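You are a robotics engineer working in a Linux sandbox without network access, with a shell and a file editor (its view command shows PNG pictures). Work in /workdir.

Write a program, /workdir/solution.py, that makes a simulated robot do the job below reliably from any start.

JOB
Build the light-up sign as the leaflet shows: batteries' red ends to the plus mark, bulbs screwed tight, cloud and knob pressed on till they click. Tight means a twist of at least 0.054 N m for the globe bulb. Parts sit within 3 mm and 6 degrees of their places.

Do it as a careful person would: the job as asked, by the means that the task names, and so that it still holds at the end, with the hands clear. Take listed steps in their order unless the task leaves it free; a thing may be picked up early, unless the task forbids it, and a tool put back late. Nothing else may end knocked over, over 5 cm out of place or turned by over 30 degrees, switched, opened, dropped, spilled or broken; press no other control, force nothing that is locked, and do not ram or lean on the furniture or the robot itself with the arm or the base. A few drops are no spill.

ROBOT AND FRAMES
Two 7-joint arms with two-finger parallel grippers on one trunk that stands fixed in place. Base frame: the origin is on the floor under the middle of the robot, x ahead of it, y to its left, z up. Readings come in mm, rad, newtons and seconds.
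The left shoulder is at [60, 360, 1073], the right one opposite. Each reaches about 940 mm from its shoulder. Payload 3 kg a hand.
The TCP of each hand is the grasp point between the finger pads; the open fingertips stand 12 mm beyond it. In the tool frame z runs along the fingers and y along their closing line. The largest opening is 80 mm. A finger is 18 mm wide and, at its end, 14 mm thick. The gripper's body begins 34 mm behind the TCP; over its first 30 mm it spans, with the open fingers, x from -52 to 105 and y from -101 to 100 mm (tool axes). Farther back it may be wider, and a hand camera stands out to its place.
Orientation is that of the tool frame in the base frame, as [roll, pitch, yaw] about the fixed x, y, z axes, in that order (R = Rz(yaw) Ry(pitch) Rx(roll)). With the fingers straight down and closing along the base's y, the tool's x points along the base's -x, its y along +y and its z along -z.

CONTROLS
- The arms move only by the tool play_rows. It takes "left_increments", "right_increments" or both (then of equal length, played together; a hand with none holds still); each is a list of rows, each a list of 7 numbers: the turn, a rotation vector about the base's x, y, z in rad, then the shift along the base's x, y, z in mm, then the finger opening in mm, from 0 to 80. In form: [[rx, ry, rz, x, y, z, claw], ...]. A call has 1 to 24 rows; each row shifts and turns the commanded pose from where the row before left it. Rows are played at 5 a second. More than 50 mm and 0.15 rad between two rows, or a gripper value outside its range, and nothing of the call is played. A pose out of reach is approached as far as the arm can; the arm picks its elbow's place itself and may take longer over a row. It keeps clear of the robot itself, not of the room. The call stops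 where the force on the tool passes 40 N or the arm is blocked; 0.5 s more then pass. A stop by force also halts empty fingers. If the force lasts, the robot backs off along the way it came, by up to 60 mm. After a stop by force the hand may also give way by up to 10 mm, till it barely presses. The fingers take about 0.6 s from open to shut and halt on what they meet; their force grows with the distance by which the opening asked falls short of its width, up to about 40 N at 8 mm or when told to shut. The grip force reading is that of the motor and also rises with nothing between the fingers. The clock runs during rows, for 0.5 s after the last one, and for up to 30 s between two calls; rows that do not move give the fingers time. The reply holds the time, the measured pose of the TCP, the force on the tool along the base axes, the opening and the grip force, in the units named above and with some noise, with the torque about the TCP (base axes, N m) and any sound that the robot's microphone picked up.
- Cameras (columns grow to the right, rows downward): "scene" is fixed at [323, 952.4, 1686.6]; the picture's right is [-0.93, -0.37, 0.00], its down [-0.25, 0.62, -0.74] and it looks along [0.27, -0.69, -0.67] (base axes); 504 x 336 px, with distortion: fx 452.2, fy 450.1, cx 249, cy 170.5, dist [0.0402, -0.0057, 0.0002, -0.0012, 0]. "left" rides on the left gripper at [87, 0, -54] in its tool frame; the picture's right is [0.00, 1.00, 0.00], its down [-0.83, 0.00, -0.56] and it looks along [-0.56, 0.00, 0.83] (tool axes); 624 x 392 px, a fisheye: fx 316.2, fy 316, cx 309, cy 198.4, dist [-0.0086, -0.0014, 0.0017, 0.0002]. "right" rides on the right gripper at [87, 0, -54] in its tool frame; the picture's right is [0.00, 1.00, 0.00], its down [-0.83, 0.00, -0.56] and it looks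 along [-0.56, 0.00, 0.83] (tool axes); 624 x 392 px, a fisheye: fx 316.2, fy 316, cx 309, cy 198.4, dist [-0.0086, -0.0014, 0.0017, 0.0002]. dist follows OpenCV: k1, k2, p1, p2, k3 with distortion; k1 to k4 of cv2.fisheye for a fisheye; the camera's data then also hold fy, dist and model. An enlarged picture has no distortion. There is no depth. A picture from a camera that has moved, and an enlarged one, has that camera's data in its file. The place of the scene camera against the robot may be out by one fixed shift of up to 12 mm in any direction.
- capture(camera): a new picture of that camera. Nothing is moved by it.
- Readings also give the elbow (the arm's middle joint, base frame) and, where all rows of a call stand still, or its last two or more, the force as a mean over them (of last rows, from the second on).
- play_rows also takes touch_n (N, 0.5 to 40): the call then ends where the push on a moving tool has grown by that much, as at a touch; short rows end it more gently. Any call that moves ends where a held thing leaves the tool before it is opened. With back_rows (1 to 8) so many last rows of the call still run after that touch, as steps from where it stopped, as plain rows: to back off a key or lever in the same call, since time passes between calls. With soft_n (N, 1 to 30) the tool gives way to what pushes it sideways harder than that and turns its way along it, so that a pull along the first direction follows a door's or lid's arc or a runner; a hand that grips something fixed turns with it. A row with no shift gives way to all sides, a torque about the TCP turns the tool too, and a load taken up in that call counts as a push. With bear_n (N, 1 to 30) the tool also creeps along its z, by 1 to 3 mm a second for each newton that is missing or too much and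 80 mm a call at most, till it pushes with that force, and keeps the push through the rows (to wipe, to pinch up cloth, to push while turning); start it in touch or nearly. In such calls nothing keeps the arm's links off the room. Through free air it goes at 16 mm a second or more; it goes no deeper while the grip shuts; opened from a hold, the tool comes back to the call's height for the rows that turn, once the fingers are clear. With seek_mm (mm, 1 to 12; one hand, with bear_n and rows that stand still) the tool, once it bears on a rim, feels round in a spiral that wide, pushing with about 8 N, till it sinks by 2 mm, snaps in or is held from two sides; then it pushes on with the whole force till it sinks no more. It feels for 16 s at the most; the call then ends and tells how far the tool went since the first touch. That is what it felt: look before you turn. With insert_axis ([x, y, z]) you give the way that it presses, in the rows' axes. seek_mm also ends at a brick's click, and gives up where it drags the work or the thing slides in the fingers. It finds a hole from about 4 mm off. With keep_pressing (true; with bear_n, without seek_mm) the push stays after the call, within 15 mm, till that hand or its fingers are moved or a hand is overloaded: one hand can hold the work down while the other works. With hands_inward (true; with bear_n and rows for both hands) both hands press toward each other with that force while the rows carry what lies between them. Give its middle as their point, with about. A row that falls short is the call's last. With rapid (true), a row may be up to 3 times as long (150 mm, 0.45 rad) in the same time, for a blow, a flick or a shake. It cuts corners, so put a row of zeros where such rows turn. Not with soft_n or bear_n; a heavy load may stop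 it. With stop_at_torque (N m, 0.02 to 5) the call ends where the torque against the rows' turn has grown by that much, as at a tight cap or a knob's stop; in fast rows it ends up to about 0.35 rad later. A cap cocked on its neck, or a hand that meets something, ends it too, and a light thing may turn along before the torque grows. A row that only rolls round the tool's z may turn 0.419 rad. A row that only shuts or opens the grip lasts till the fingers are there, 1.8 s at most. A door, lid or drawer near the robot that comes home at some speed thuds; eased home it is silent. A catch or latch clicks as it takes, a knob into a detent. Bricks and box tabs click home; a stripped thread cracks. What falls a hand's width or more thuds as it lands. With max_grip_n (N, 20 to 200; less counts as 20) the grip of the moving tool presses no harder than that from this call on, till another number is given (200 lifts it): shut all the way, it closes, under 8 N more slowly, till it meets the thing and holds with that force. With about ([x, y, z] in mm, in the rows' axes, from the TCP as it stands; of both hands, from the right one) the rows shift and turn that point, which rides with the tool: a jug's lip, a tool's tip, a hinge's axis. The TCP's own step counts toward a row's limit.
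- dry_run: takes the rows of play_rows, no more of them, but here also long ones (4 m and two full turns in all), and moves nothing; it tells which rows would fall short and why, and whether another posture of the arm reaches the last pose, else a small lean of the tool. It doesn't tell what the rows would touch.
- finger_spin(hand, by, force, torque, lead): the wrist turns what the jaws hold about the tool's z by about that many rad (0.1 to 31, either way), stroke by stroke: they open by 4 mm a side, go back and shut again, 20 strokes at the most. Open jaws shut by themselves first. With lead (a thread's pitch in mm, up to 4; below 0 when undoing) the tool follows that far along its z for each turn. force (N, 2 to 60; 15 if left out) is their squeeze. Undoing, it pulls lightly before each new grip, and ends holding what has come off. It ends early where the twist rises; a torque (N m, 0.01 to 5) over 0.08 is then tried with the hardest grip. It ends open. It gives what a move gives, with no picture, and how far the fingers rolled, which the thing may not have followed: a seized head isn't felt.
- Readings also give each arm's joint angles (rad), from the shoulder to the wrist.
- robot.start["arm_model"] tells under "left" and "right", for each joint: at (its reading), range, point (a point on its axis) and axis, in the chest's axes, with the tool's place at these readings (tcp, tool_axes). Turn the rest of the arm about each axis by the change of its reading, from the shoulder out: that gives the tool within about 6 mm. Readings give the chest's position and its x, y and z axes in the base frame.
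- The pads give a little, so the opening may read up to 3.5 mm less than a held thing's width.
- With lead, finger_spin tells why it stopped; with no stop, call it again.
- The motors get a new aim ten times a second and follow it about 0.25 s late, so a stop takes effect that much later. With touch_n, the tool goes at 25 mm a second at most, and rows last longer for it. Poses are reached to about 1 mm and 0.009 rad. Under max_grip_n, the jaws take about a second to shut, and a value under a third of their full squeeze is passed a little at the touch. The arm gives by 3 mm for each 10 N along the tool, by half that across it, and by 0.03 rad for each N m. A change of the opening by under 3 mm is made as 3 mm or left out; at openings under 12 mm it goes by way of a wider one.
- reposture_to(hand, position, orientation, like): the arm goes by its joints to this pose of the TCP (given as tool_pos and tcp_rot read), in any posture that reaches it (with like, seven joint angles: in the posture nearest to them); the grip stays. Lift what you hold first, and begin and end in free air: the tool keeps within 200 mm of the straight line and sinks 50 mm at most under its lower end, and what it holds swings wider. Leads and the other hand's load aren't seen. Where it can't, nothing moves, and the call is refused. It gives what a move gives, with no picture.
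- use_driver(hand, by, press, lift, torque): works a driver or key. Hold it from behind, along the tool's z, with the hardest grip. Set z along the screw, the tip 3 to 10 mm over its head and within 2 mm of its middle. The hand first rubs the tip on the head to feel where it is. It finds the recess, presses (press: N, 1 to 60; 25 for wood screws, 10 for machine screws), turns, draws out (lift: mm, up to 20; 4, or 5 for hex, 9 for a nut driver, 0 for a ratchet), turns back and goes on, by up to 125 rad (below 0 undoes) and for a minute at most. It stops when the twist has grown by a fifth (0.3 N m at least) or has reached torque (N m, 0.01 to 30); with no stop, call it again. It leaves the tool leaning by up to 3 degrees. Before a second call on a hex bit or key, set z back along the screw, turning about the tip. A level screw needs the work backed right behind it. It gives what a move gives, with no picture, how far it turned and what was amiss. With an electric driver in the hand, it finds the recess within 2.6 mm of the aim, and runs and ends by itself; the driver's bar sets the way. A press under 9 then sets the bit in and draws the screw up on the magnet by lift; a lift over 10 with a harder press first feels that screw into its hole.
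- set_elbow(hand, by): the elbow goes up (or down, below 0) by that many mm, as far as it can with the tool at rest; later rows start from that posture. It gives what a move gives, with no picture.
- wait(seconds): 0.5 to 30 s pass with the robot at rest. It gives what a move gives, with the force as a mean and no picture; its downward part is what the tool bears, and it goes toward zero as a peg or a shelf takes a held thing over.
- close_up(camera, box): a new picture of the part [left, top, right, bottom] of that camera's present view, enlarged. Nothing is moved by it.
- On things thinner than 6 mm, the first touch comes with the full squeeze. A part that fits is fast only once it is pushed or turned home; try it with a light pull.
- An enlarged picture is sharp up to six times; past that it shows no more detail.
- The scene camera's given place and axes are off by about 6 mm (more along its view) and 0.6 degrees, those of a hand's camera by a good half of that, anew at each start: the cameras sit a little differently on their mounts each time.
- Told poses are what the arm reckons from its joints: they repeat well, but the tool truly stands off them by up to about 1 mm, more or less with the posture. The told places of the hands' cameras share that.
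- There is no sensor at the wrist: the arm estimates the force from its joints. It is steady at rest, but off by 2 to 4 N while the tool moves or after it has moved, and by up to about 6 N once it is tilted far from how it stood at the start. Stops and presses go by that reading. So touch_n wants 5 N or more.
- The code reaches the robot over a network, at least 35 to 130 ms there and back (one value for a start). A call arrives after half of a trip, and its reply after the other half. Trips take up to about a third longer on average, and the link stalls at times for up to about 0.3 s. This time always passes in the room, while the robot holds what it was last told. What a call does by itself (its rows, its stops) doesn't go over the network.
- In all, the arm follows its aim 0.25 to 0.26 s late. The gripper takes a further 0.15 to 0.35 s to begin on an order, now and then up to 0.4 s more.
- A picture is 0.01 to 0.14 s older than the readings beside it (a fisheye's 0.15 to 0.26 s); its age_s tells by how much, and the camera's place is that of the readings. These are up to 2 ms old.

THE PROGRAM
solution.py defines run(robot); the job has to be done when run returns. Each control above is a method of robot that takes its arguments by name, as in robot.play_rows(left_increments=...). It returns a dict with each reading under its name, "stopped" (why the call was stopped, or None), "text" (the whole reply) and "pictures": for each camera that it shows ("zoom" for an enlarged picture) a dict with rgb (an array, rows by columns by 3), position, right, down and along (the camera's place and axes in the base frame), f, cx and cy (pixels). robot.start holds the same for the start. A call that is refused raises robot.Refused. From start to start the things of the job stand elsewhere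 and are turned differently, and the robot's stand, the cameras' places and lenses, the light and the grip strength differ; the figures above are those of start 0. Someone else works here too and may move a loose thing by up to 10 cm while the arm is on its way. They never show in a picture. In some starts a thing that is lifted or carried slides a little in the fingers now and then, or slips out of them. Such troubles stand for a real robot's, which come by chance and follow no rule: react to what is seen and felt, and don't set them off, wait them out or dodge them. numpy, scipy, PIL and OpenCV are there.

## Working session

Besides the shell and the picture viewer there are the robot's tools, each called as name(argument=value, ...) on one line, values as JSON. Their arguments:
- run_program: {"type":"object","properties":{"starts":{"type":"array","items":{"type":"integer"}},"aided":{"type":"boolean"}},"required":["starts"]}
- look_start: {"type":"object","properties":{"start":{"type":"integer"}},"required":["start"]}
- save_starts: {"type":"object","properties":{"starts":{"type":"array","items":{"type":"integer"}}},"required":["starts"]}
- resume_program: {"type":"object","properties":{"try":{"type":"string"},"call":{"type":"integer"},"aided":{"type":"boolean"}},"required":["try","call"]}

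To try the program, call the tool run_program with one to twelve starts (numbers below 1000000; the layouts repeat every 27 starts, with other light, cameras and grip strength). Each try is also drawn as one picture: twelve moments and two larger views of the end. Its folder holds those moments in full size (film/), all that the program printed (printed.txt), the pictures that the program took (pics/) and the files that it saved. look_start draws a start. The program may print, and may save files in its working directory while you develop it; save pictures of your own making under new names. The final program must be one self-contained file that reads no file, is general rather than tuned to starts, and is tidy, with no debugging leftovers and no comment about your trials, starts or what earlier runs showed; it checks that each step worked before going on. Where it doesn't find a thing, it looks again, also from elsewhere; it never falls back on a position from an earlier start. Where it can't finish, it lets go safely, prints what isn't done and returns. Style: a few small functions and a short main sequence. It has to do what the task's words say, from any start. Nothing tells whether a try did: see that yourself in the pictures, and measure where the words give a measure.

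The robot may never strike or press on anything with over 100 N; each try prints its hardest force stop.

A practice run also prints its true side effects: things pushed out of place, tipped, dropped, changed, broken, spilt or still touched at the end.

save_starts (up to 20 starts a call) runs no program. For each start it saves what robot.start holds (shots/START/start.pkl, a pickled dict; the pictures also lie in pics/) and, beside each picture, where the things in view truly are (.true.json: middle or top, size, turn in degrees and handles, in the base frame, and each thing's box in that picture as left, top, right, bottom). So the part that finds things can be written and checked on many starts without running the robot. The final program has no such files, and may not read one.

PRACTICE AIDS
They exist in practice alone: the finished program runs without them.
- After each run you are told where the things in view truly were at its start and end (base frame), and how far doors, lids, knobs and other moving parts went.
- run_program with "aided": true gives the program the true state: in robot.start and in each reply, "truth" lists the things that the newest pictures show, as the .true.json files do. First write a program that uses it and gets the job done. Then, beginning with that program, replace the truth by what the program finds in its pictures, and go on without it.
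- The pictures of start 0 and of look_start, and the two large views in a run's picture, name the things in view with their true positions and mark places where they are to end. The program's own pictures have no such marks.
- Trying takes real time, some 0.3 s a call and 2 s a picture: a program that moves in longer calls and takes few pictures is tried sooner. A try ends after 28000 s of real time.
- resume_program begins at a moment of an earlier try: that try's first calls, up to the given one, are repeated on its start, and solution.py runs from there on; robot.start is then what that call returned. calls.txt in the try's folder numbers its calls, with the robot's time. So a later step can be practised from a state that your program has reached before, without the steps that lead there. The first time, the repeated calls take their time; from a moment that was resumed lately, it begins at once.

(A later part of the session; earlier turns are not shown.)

View /workdir/pics/v1.png

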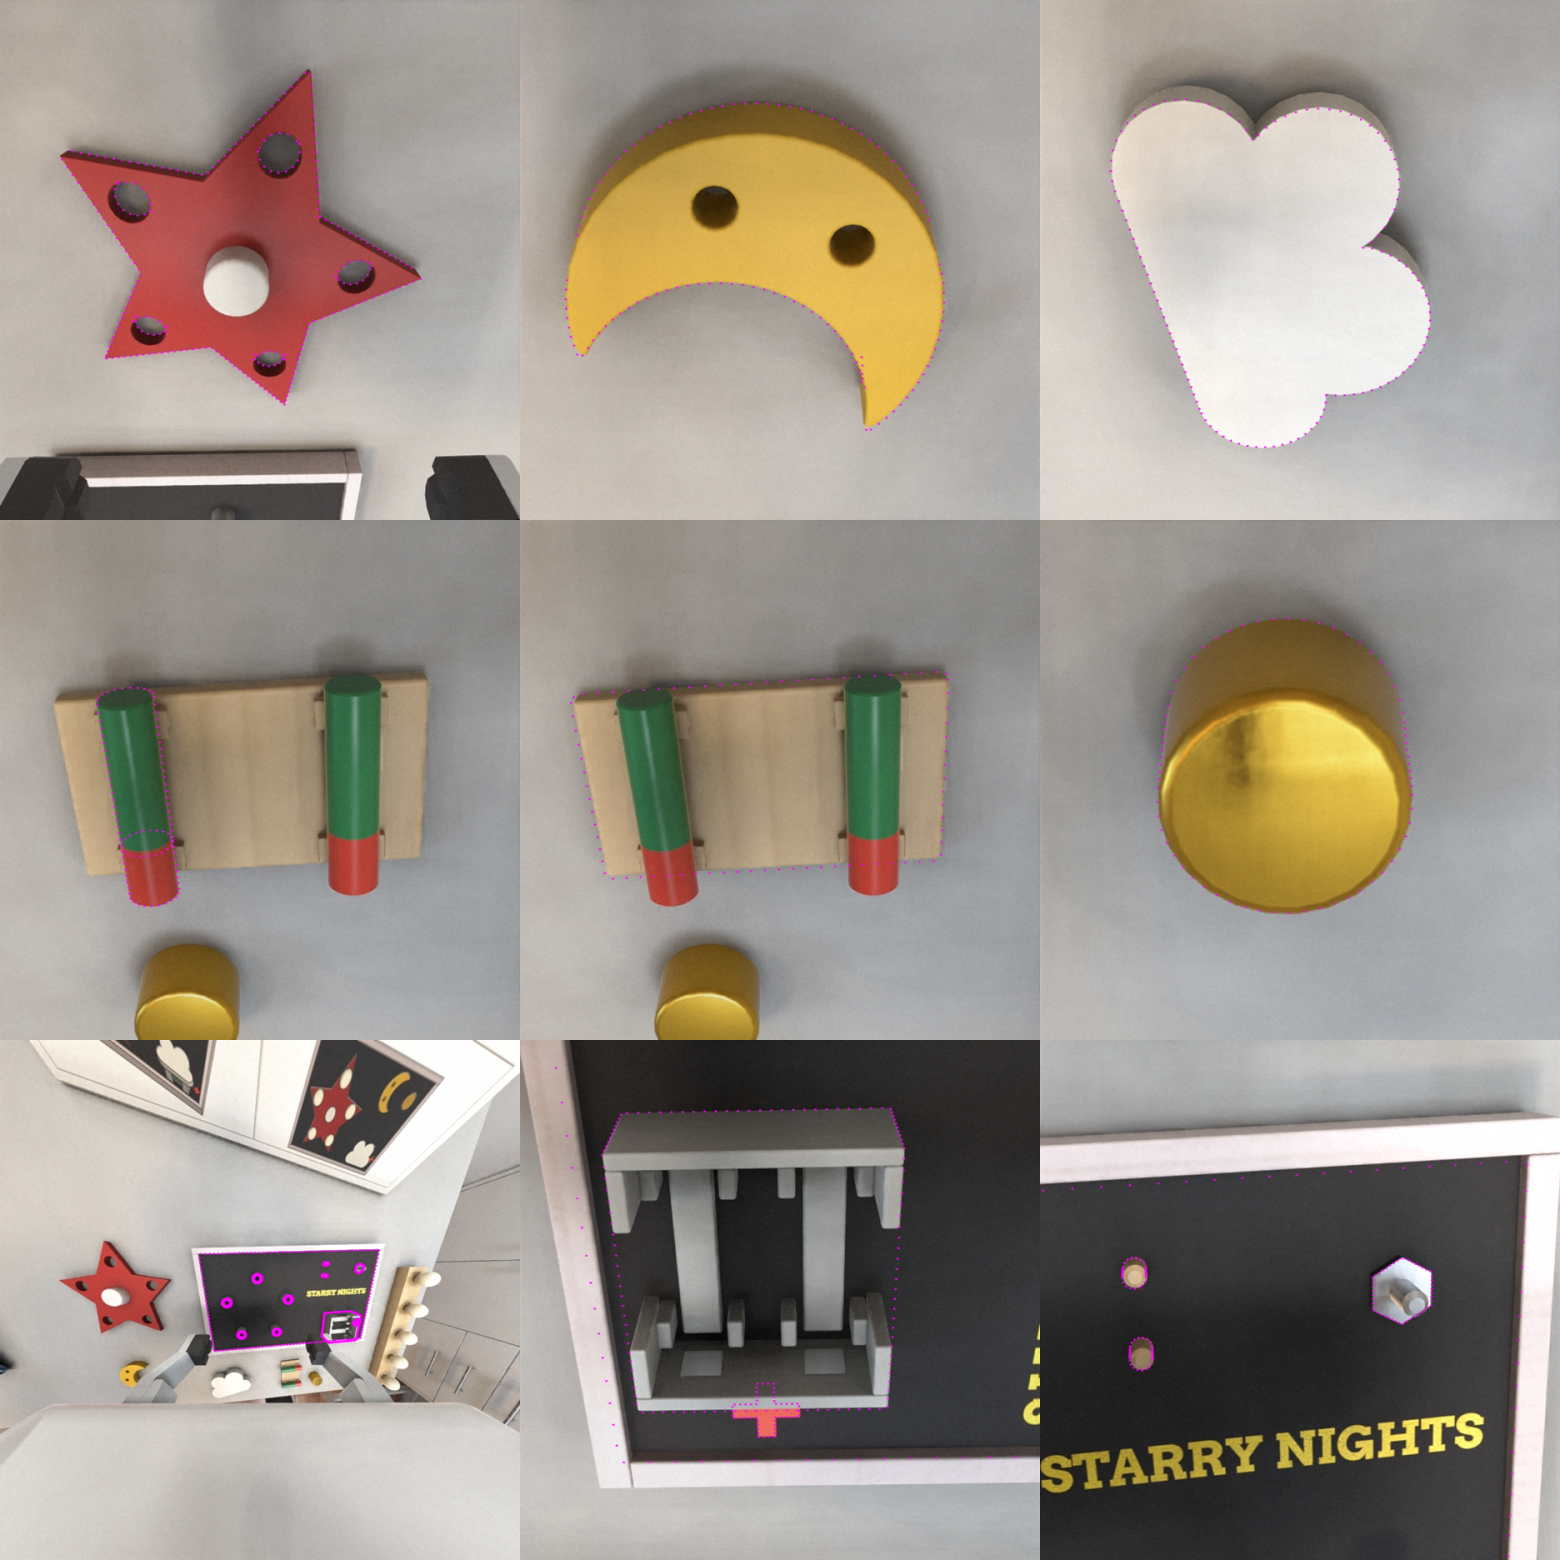

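```bash
cd /workdir && ls && cat src/a_head.py src/b_shapes.py src/c_vision.py
```

```text
cal6.pkl
dv.py
geo.py
lib0.py
lib1.py
mont.py
pics
runs
shots
solution.py
src
start0
t1.py
t2.py
t3.py
t4.py
t5.py
tools.py
"""Builds the light-up sign: batteries, cloud, moon, star, bulbs, knob.

Lengths are in mm and angles in degrees. A pose is a 4 x 4 matrix in the base frame.
"""
from collections import namedtuple

import cv2
import numpy as np
from scipy.ndimage import map_coordinates
from scipy.optimize import least_squares
from scipy.spatial.transform import Rotation


class Trouble(Exception):
    """A step did not work out."""


# ---------------------------------------------------------------- poses

def shift(x=0.0, y=0.0, z=0.0):
    pose = np.eye(4)
    pose[:3, 3] = x, y, z
    return pose


def turn(x=0.0, y=0.0, z=0.0):
    pose = np.eye(4)
    pose[:3, :3] = Rotation.from_rotvec([x, y, z], degrees=True).as_matrix()
    return pose


def flat(x, y, z, yaw=0.0):
    return shift(x, y, z) @ turn(z=yaw)


def place_of(pose):
    return pose[:3, 3]


def apply(pose, points):
    return np.asarray(points, float) @ pose[:3, :3].T + pose[:3, 3]


def inverse(pose):
    return np.linalg.inv(pose)


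def wrap(angle):
    return (angle + 180) % 360 - 180


def yaw_of(pose):
    return np.degrees(np.arctan2(pose[1, 0] - pose[0, 1], pose[0, 0] + pose[1, 1]))


def rotvec_of(pose):
    return Rotation.from_matrix(pose[:3, :3]).as_rotvec(degrees=True)


def gap(a, b):
    return np.linalg.norm(place_of(a) - place_of(b))


def nudge(pose, by, axes=np.eye(3)):
    """The pose shifted by by[:3] and turned about its own origin by by[3:], both along axes."""
    moved = turn(*axes @ by[3:]) @ pose
    moved[:3, 3] = place_of(pose) + axes @ by[:3]
    return moved


# ---------------------------------------------------------------- shapes of the kit
# A shape maps the eye's place to outline points, their directions (the thing lies to the
# left as the eye sees it) and the tint in which the thing stands out there.

TINTS = np.array([[1 / 3, 1 / 3, 1 / 3], [0.5, 0.5, -1], [1, -0.7, -0.3], [-0.8, 1, -0.2], [0, 0, 1]])
LIGHT, YELLOW, RED, GREEN, BLUE = range(5)


def arc(x, y, radius, start=0, end=360):
    angles = np.radians(np.linspace(start, end, 2 + int(abs(end - start) / 8)))
    return np.c_[x + radius * np.cos(angles), y + radius * np.sin(angles)]


def oblong(x, y, length, width):
    return [x, y] + np.array([[-1, -1], [1, -1], [1, 1], [-1, 1]]) * [length / 2, width / 2]


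def trace(corners, spacing):
    """Evenly spaced points round a closed line, with their directions."""
    loop = np.vstack([corners, corners[:1]])
    sides = np.diff(loop, axis=0)
    lengths = np.linalg.norm(sides, axis=1)
    ends = np.cumsum(lengths)
    marks = np.arange(spacing / 2, ends[-1], spacing)
    side = np.searchsorted(ends, marks)
    along = sides[side] / lengths[side, None]
    return loop[side + 1] - along * (ends[side] - marks)[:, None], along


def plate(corners, top, tint, bottom=None, spacing=2.0):
    """The edge of a level face; with bottom, the silhouette of the whole plate."""
    points, along = trace(np.asarray(corners, float), spacing)
    outward = np.c_[along[:, 1], -along[:, 0]]

    def shape(eye):
        facing = np.sum((eye[:2] - points) * outward, axis=1) > 0
        height = np.where(facing, top if bottom is None else bottom, top)
        return np.c_[points, height], np.c_[along, 0 * height], np.full(len(points), tint)
    return shape


def solid(cloud, tint, spacing=1.5):
    """The silhouette of a convex body."""
    def shape(eye):
        ahead = cloud.mean(0) - eye
        across = np.cross(ahead, [0.3, 0.2, 0.1])
        rays = cloud - eye
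        seen = np.c_[rays @ across, rays @ np.cross(across, ahead) / np.linalg.norm(ahead)]
        hull = cv2.convexHull(np.float32(1e3 * seen / (rays @ ahead)[:, None]), returnPoints=False)
        points, along = trace(cloud[hull[:, 0]], spacing)
        return points, along, np.full(len(points), tint)
    return shape


def ball(centre, radius, tint):
    def shape(eye):
        back = eye - centre
        distance = np.linalg.norm(back)
        across = np.cross(back, [0.3, 0.2, 0.1])
        axes = np.array([across, np.cross(back, across) / distance]) / np.linalg.norm(across)
        rim = arc(0, 0, radius * np.sqrt(1 - (radius / distance) ** 2))[:-1]
        points = centre + back * (radius / distance) ** 2 + rim @ axes
        return points, np.c_[-rim[:, 1], rim[:, 0]] @ axes / radius, np.full(len(points), tint)
    return shape


def lathe(*profile):
    """Points on a round body about z, from (radius, z) pairs."""
    return np.vstack([np.insert(arc(0, 0, radius), 2, z, axis=1) for radius, z in profile])


def join(*shapes):
    return lambda eye: tuple(np.concatenate(column) for column in zip(*(s(eye) for s in shapes)))


def pentagram(*radii):
    angles = np.radians(90 + np.arange(5 * len(radii)) * 72 / len(radii))
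    return np.c_[np.cos(angles), np.sin(angles)] * np.tile(radii, 5)[:, None]


# The board's origin lies on the table under its middle, x towards the plus mark.
STAR_SEAT = shift(-60, -5, 14)
SOCKETS = pentagram(50) + [-60, -5]
SOCKET_TOP = 31
BOX = np.array([88.0, -48.0])
BOX_TOP = 35
CELL_SEATS = [shift(88, -48 + side * 12.25, 23.25) for side in (1, -1)]
CLOUD_SEAT = shift(88, -48, 31)
MOON_SEAT = shift(66, 53.5, 14)
KNOB_SEAT = shift(113, 53.5, 17)

RINGS = join(*(plate(arc(x, y, radius)[::way], SOCKET_TOP, LIGHT, spacing=1.5)
               for x, y in SOCKETS for radius, way in ((7, 1), (5, -1))))
RIM = plate(oblong(0, 0, 284, 164)[::-1], 17, LIGHT, spacing=6)
PLUS = plate([130, -48] + np.array([[-1.9, -7.5], [1.9, -7.5], [1.9, -1.9], [7.5, -1.9], [7.5, 1.9], [1.9, 1.9],
                                    [1.9, 7.5], [-1.9, 7.5], [-1.9, 1.9], [-7.5, 1.9], [-7.5, -1.9], [-1.9, -1.9]]),
             14, RED, spacing=1.2)
NUT = plate([113, 53.5] + 8.08 * np.array([[np.cos(a), np.sin(a)] for a in np.radians(np.arange(30, 360, 60))]),
            17, LIGHT, spacing=1)
PEGS = join(*(solid(lathe((2.5, 14), (2.5, 21.5), (1.5, 22.5)) + [52.3, y, 0], YELLOW, 1) for y in (44.1, 62.9)))
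WALLS = solid(np.vstack([np.insert(oblong(*BOX, 52, 48.5), 2, z, axis=1) for z in (14, BOX_TOP)]), LIGHT, 2)

CLOUD_LINE = np.vstack([arc(26, -12.5, 14, -90, 78), arc(12.3, 8.3, 18, -23, 154),
                        arc(-17.5, 10.3, 15, 22, 218), arc(-26, -12.5, 14, 103, 270)])
MOON_LINE = np.vstack([arc(0, 0, 26, 56, 304), arc(17.5, 0, 21.3, 259, 101)])
STAR_LINE = pentagram(78, 40)
CELL_BODY = [lathe((5.25, a), (5.25, b))[:, [2, 0, 1]] for a, b in ((-22, 9), (9, 21))]
GLOBE = 12.5
BULB_LENGTH = 24.5
HOLES = np.c_[np.zeros(5), np.arange(-110, 111, 55)]
HOLDER_TOP = 19


def slab(length, width, top):
    return np.vstack([np.insert(oblong(0, 0, length, width), 2, z, axis=1) for z in (0, top)])


# period: the turn after which the part looks the same; height: of its origin over the table
Part = namedtuple('Part', 'name shape outline period height')
BOARD = Part('board', join(RINGS, RIM, PLUS, NUT, PEGS, WALLS), oblong(0, 0, 300, 180), 360, 0)
CELL = Part('battery', join(solid(CELL_BODY[0], GREEN), solid(CELL_BODY[1], RED)), oblong(0, 0, 44, 11), 360, 10.6)
REST = Part('battery rest', solid(slab(40, 72, 5), YELLOW, 3), oblong(0, 0, 46, 72), 180, 0)
CLOUD = Part('cloud', plate(CLOUD_LINE, 14, LIGHT), CLOUD_LINE, 360, 0)
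MOON = Part('moon', plate(MOON_LINE, 10.5, YELLOW, 0, 1.5), MOON_LINE, 360, 0)
STAR = Part('star', join(plate(STAR_LINE, 8, RED, 0, 3),
                         *(plate(arc(x, y, 7.8)[::-1], 8, RED, 0, 3) for x, y in pentagram(50))), STAR_LINE, 72, 0)
KNOB = Part('knob', solid(lathe((12, 0), (12, 15.5), (11, 17)), YELLOW), arc(0, 0, 12), 1, 0)
HOLDER = Part('bulb holder', solid(slab(36, 260, HOLDER_TOP), YELLOW, 4), oblong(0, 0, 36, 260), 180, 0)
BULB = Part('bulb', ball(np.zeros(3), GLOBE, BLUE), arc(0, 0, GLOBE), 1, 32.5)


# ---------------------------------------------------------------- seeing

class View:
    """A picture with its camera; mount corrects the camera's told pose."""

    def __init__(self, picture, mount=np.zeros(6)):
        self.picture = picture
        told = shift(*picture['position'])
        told[:3, :3] = Rotation.from_matrix(np.c_[picture['right'], picture['down'], picture['along']]).as_matrix()
        self.told = told
        self.remount(mount)
        levels = cv2.GaussianBlur(np.float32(picture['rgb']), (0, 0), 0.8)
        self.tints = np.moveaxis(np.log(levels + 25) @ np.float32(TINTS.T), 2, 0).copy()

    def remount(self, mount):
        self.camera = nudge(self.told, mount, self.told[:3, :3])
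        self.eye = place_of(self.camera)

    def project(self, points):
        return project(self.picture, self.camera, points)

    def shows(self, pixels):
        return np.all((pixels > 4) & (pixels < np.array(self.tints.shape[:0:-1]) - 5), axis=-1)


def project(lens, camera, points):
    local = (points - place_of(camera)) @ camera[:3, :3]
    if lens.get('model') == 'fisheye':
        radius = np.hypot(local[..., 0], local[..., 1]) + 1e-9
        angle = np.arctan2(radius, local[..., 2])
        scale = angle * np.polyval([*lens['dist'][::-1], 1], angle ** 2) / radius
    else:
        scale = 1 / np.maximum(local[..., 2], 1)
    return local[..., :2] * scale[..., None] * [lens['f'], lens.get('fy', lens['f'])] + [lens['cx'], lens['cy']]


def outline_in(view, shape, pose):
    return shape(apply(inverse(pose), view.eye))


def search(view, part, centre, reach, cell=1.5, yaws=None):
    """The best match (score, pose) of a level part within reach of centre."""
    size = np.abs(part.outline).max() * 1.45 + 25
    inner, margin = int(reach / cell), int(size / cell)
    grid = cell * np.arange(-inner - margin, inner + margin + 1)
    pixels = view.project(centre + np.stack([*np.meshgrid(grid, grid), np.zeros((len(grid),) * 2)], axis=-1))
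    pixels, inside = np.float32(pixels), view.shows(pixels)
    slopes = {}
    for tint in np.unique(part.shape(view.eye - centre)[2]):
        level = cv2.remap(view.tints[tint], pixels, None, cv2.INTER_LINEAR, borderMode=cv2.BORDER_REPLICATE)
        slope = np.array(np.gradient(cv2.GaussianBlur(level, (0, 0), 1.0))[::-1])
        slopes[tint] = slope * inside / (np.hypot(*slope) + np.float32(0.015 if tint in (LIGHT, BLUE) else 0.04))
    if yaws is None:
        yaws = np.arange(0, part.period, np.degrees(2 * cell / np.abs(part.outline).max()))
    best = -1, None
    for yaw in yaws:
        pose = flat(*centre, yaw)
        points, along, tints = outline_in(view, part.shape, pose)
        ends = apply(pose, [points, points + 0.1 * along]) - view.eye
        ends = (view.eye + ends * (centre[2] - view.eye[2]) / ends[..., 2:] - centre)[..., :2]
        along = (ends[1] - ends[0]) / (np.linalg.norm(ends[1] - ends[0], axis=1, keepdims=True) + 1e-9)
        columns, rows = np.clip(np.rint(ends[0] / cell).astype(int) + margin, 0, 2 * margin).T
        score = 0
        for tint, slope in slopes.items():
            for image, inward in zip(slope, (-along[:, 1], along[:, 0])):
                kernel = np.zeros((2 * margin + 1,) * 2, np.float32)
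                np.add.at(kernel, (rows, columns), inward * (tints == tint) / len(tints))
                score = score + cv2.matchTemplate(image, kernel, cv2.TM_CCORR)
        row, column = np.unravel_index(score.argmax(), score.shape)
        if score.max() > best[0]:
            best = score.max(), shift(cell * (column - inner), cell * (row - inner)) @ pose
    return best


Edges = namedtuple('Edges', 'points pixels inward scale expected')


def find_edges(view, shape, pose, reach):
    """The picture's edges within reach of the outline that the shape has at this pose."""
    points, along, tints = outline_in(view, shape, pose)
    world = apply(pose, points)
    pixels = view.project(world)
    ahead = view.project(apply(pose, points + 0.1 * along)) - pixels
    inward = np.c_[ahead[:, 1], -ahead[:, 0]] / (np.linalg.norm(ahead, axis=1, keepdims=True) + 1e-9)
    scale = np.linalg.norm(view.project(world + view.camera[:3, 0]) - pixels, axis=1)
    width = max(reach * np.median(scale), 1.5) + 1.5
    steps = np.arange(-width, width + 0.1, 0.5)
    probes = pixels[:, None] + inward[:, None] * steps[:, None]
    layers = np.broadcast_to(tints[:, None], probes.shape[:2])
    slope = np.gradient(map_coordinates(view.tints, [layers, probes[..., 1], probes[..., 0]], order=1), 0.5, axis=1)
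    peak = (slope * (1 - 0.5 * (steps / width) ** 2)).argmax(axis=1)
    height = slope[np.arange(len(peak)), peak]
    weight = np.maximum(slope - 0.5 * height[:, None], 0) * (np.abs(steps - steps[peak, None]) < 2.6)
    offset = weight @ steps / (weight.sum(axis=1) + 1e-9)
    seen = view.shows(pixels) & view.shows(probes[:, 0]) & view.shows(probes[:, -1])
    found = seen & (height > 0.015) & (peak > 0) & (peak < len(steps) - 1)
    return Edges(points[found], (pixels + inward * offset[:, None])[found], inward[found], scale[found], seen.sum())


def misses(view, edges, pose):
    """How far, in mm, the found edges lie from the outline at this pose."""
    return np.sum((view.project(apply(pose, edges.points)) - edges.pixels) * edges.inward, axis=1) / edges.scale


def fit(view, shape, pose, slack, reach=3.0, axes=np.eye(3)):
    """Refines a pose on the picture's edges; slack is how far each of its six numbers may be off.

    Gives the pose and the share of the outline that agrees with it.
    """
    slack, start, change = np.array(slack, float), pose, np.zeros(6)
    for width in (reach, reach, reach / 2, reach / 4, 0.5, 0.4):
        edges = find_edges(view, shape, pose, width)
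        if len(edges.points) < 12:
            return pose, 0.0
        spread = max(width / 4, 0.5 / np.median(edges.scale))

        def errors(x):
            off = misses(view, edges, nudge(start, x * slack, axes)) / spread
            return np.r_[np.sign(off) * np.sqrt(np.log1p(off ** 2) / 4), x]
        change = least_squares(errors, change, max_nfev=12).x
        pose = nudge(start, change * slack, axes)
    return pose, np.sum(np.abs(misses(view, edges, pose)) < 2.5 * spread) / edges.expected
```

```bash
cd /workdir && cat lib1.py dv.py tools.py t5.py mont.py; ls runs runs/006_start2 runs/007_start2 shots/0
```

```text
import numpy as np, cv2, pickle, json
from scipy.spatial.transform import Rotation as Rot
np.set_printoptions(precision=2, suppress=True, linewidth=200)
DOWN = np.diag([-1.0, 1.0, -1.0])
def rz(d): return Rot.from_euler('z', d, degrees=True).as_matrix()
def ry(d): return Rot.from_euler('y', d, degrees=True).as_matrix()
def rx(d): return Rot.from_euler('x', d, degrees=True).as_matrix()
def extra(rep): return [l for l in rep['text'].split('\n') if not l.startswith(('left_', 'right_', 'chest', 'time', 'left joints', 'right joints'))]
def project_fish(pic, P):
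    d = np.atleast_2d(P) - pic['position']
    x, y, z = d @ pic['right'], d @ pic['down'], d @ pic['along']
    r = np.hypot(x, y); th = np.arctan2(r, z); k = pic['dist']
    td = th * (1 + k[0]*th**2 + k[1]*th**4 + k[2]*th**6 + k[3]*th**8)
    s = td / np.maximum(r, 1e-9)
    return np.c_[pic['cx'] + pic['f'] * x * s, pic['cy'] + pic['fy'] * y * s]
def save(name, pic):
    cv2.imwrite(name + '.png', pic['rgb'][:, :, ::-1])
    pickle.dump(pic, open(name + '.pkl', 'wb'))
class Arm:
    def __init__(s, robot, side):
        s.r, s.side = robot, side
        s.sh = np.array([60, 360 if side == 'left' else -360, 1073.])
        s.take(robot.start); s.claw = float(np.clip(s.opening,0,80))
        s.yaw = s.getyaw(0)
        pic = robot.start['pictures'].get(side) if robot.start.get('pictures') else None
        if pic is None: pic = robot.capture(camera=side)['pictures'][side]
        s.ref = (pic, s.pos.copy(), s.R.copy())
    def getyaw(s, near):
        w = Rot.from_matrix(s.R @ DOWN).as_quat(); y = np.degrees(2 * np.arctan2(w[2], w[3]))
        return near + (y - near + 180) % 360 - 180
    def take(s, rep):
        s.rep = rep
        s.pos = np.array(rep[s.side + '_tool_pos'], float)
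        s.R = Rot.from_euler('xyz', rep[s.side + '_tcp_rot']).as_matrix()
        s.opening = rep[s.side + '_opening']; s.force=np.array(rep[s.side+'_force']); s.torque=np.array(rep[s.side+'_ft_torque'])
        return rep
    def say(s, tag=''):
        print(tag, 't=%.1f' % s.rep['time'], s.pos, 'F', s.force, 'T', s.torque, 'op', s.opening, 'gf', s.rep[s.side + '_gripper_force'], [e[:330] for e in extra(s.rep)])
    def play(s, rows, **kw):
        return s.take(s.r.play_rows(**{s.side + '_increments': [[float(v) for v in r] for r in rows]}, **kw))
    def ori(s, pos, yaw, lean):
        d = np.array(pos, float) - s.sh; az = np.degrees(np.arctan2(d[1], d[0]))
        return rz(az) @ ry(-lean) @ rz(yaw - az) @ DOWN
    def go(s, pos, yaw=None, lean=0, claw=None, step=40, still=0, R=None, **kw):
        if claw is not None: s.claw = claw
        pos = np.array(pos, float); d = pos - s.pos
        if yaw is None and R is None:
            Rs = None; n = int(max(1, np.ceil(np.linalg.norm(d) / step)))
            rows = [[0, 0, 0, *(d / n), s.claw]] * n
        else:
            R1 = s.ori(pos, yaw, lean) if R is None else R
            y0 = s.getyaw(s.yaw); dy = (yaw - y0) if yaw is not None else 0
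            w = Rot.from_matrix(rz(-dy) @ R1 @ s.R.T).as_rotvec()
            n = int(max(1, np.ceil(np.linalg.norm(d) / step), np.ceil((abs(np.radians(dy)) + np.linalg.norm(w)) / 0.14)))
            Rs = [rz(dy * i / n) @ Rot.from_rotvec(w * i / n).as_matrix() for i in range(n + 1)]
            rows = [[*Rot.from_matrix(Rs[i + 1] @ Rs[i].T).as_rotvec(), *(d / n), s.claw] for i in range(n)]
            if yaw is not None: s.yaw = yaw
        rows = rows + [[0, 0, 0, 0, 0, 0, s.claw]] * still
        for i in range(0, len(rows), 24):
            rep = s.play(rows[i:i + 24], **kw)
            if rep['stopped'] or 'short' in rep['text']:
                if 'touch_n' not in kw: s.say('STOP')
                break
        return rep
    def grip(s, claw, n=1, **kw):
        s.claw = claw
        return s.play([[0, 0, 0, 0, 0, 0, claw]] * n, **kw)
    def cam(s):
        pic, p0, R0 = s.ref
        M = s.R @ R0.T
        c = dict(pic); c['position'] = s.pos + M @ (pic['position'] - p0)
        for k in ('right', 'down', 'along'): c[k] = M @ pic[k]
        return c
    def zoom(s, P, size, name=None):
        c = s.cam()
        u, v = project_fish(c, P)[0]
        h = max(20, 0.5 * size * c['f'] / np.linalg.norm(np.array(P) - c['position']))
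        box = [max(0,u - h), max(0,v - h), min(623,u + h), min(391,v + h)]
        rep = s.r.close_up(camera=s.side, box=[int(b) for b in box])
        pic = rep['pictures']['zoom']; pic['tool'] = (s.pos.copy(), s.R.copy()); pic['truth'] = rep.get('truth')
        if name: save(name, pic)
        return pic
import pickle, time
exec(open('src/a_head.py').read()); exec(open('src/b_shapes.py').read()); exec(open('src/c_vision.py').read())
np.set_printoptions(precision=2, suppress=True, linewidth=200)
def load(p): return pickle.load(open(p,'rb'))
def draw(view, items):
    im=view.picture['rgb'][:,:,::-1].copy()
    for shape,pose in items:
        pts,al,t=outline_in(view,shape,pose)
        for q in view.project(apply(pose,pts)): cv2.circle(im,(int(q[0]*16),int(q[1]*16)),10,(255,0,255),-1,cv2.LINE_AA,4)
    return im
def grid(ims,out,cols=3,sz=None):
    if sz: ims=[cv2.resize(i,None,fx=sz/max(i.shape[:2]),fy=sz/max(i.shape[:2]),interpolation=cv2.INTER_AREA) for i in ims]
    h=max(i.shape[0] for i in ims); w=max(i.shape[1] for i in ims)
    ims=[cv2.copyMakeBorder(i,0,h-i.shape[0],0,w-i.shape[1],0) for i in ims]
    while len(ims)%cols: ims.append(0*ims[0])
    cv2.imwrite(out,np.vstack([np.hstack(ims[i:i+cols]) for i in range(0,len(ims),cols)]))
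def pp(p): return '%s %s'%(place_of(p), np.r_[rotvec_of(p@turn(z=-yaw_of(p)))[:2], yaw_of(p)])
import json,glob,pickle,numpy as np,cv2
def truth(s):
    seen={}
    for c in ('left','right','scene'):
        for t in json.load(open(f'shots/{s}/pics/000_{c}.true.json'))['things']:
            seen[(t['name'],tuple(t['centre']))]=t
    return list(seen.values())
from dv import *
d='runs/006_start2/'
m,Q=load('cal6.pkl'); m=np.r_[m[:3],np.degrees(m[3:])]
ims=[]
for part,nm,c in ((STAR,'star',[795,355,740]),(MOON,'moon',[637,379,740]),(CLOUD,'cover',[599,206,740]),(CELL,'rest',[578,75,750.6]),(REST,'rest',[599,76,740]),(KNOB,'knob',[584,20,740])):
    for k in range(3):
        v=View(load(d+nm+'%d.pkl'%k),m); t=time.time()
        s,p=search(v,part,np.array(c,float),20); t1=time.time()
        p1,q=fit(v,part.shape,p,[3,3,0,0,0,5]); t2=time.time()
        p2,q2=fit(v,part.shape,p1,[3,3,3,0,0,5],1)
        print(nm,k,'%.2f'%s,pp(p1),'%.2f'%q,pp(p2),'%.2f'%q2,'%.2f %.2f s'%(t1-t,t2-t1))
        if k==1: ims.append(draw(v,[(part.shape,p1)]))
B=flat(765.35,85.39,740,-89.3)
for n in ['w00','w04','w08','s03','s07','x00','x01','x02','x03','x05','p00','p01','p02','p03']:
    v=View(load(d+n+'.pkl'),m); p,q=fit(v,BOARD.shape,B,[3,3,3,0,0,3]); print(n,pp(p),'%.2f'%q)
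    if n in('w08','x02','p02'): ims.append(draw(v,[(BOARD.shape,p)]))
grid(ims,'pics/v1.png',3,520)
import sys,cv2,numpy as np
def mont(files,out,cols=3,sz=624,flip=False,gain=1.0):
    ims=[]
    for f in files:
        a=cv2.imread(f)
        if a is None: a=np.zeros((sz,sz,3),np.uint8)
        if flip: a=a[::-1,::-1]
        s=sz/max(a.shape[:2]); a=cv2.resize(a,None,fx=s,fy=s,interpolation=cv2.INTER_AREA)
        if gain!=1: a=(255*(a/255.)**(1/gain)).astype(np.uint8)
        b=np.zeros((sz,sz,3),np.uint8); b[:a.shape[0],:a.shape[1]]=a[:sz,:sz]
        cv2.putText(b,f.split('/')[-1][:-4],(4,16),0,0.5,(0,255,255),1)
        ims.append(b)
    while len(ims)%cols: ims.append(np.zeros_like(ims[0]))
    cv2.imwrite(out,np.vstack([np.hstack(ims[i:i+cols]) for i in range(0,len(ims),cols)]))
if __name__=='__main__':
    import argparse
    p=argparse.ArgumentParser(); p.add_argument('out'); p.add_argument('files',nargs='+'); p.add_argument('-c',type=int,default=3); p.add_argument('-s',type=int,default=624); p.add_argument('-f',action='store_true'); p.add_argument('-g',type=float,default=1.0)
    a=p.parse_args(); mont(a.files,a.out,a.c,a.s,a.f,a.g)
runs:
002_start6
003_start6
004_start0
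005_start6
006_start2
007_start2

runs/006_start2:
calls.txt
cover0.pkl
cover0.png
cover1.pkl
cover1.png
cover2.pkl
cover2.png
film
film.png
knob0.pkl
knob0.png
knob1.pkl
knob1.png
knob2.pkl
knob2.png
moon0.pkl
moon0.png
moon1.pkl
moon1.png
moon2.pkl
moon2.png
over.pkl
over.png
p00.pkl
p00.png
p01.pkl
p01.png
p02.pkl
p02.png
p03.pkl
p03.png
pics
printed.txt
rest0.pkl
rest0.png
rest1.pkl
rest1.png
rest2.pkl
rest2.png
s00.pkl
s00.png
s01.pkl
s01.png
s02.pkl
s02.png
s03.pkl
s03.png
s04.pkl
s04.png
s05.pkl
s05.png
s06.pkl
s06.png
s07.pkl
s07.png
s08.pkl
s08.png
s09.pkl
s09.png
s10.pkl
s10.png
s11.pkl
s11.png
solution.py
star0.pkl
star0.png
star1.pkl
star1.png
star2.pkl
star2.png
w00.pkl
w00.png
w04.pkl
w04.png
w08.pkl
w08.png
x00.pkl
x00.png
x01.pkl
x01.png
x02.pkl
x02.png
x03.pkl
x03.png
x04.pkl
x04.png
x05.pkl
x05.png

runs/007_start2:
bulb_0.pkl
bulb_0.png
bulb_1.pkl
bulb_1.png
bulb_2.pkl
bulb_2.png
bulb_held.pkl
bulb_held.png
calls.txt
clou_0.pkl
clou_0.png
clou_1.pkl
clou_1.png
clou_2.pkl
clou_2.png
clou_held.pkl
clou_held.png
dimm_0.pkl
dimm_0.png
dimm_1.pkl
dimm_1.png
dimm_2.pkl
dimm_2.png
dimm_held.pkl
dimm_held.png
film
film.png
pics
printed.txt
solution.py

shots/0:
pics
start.pkl
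```

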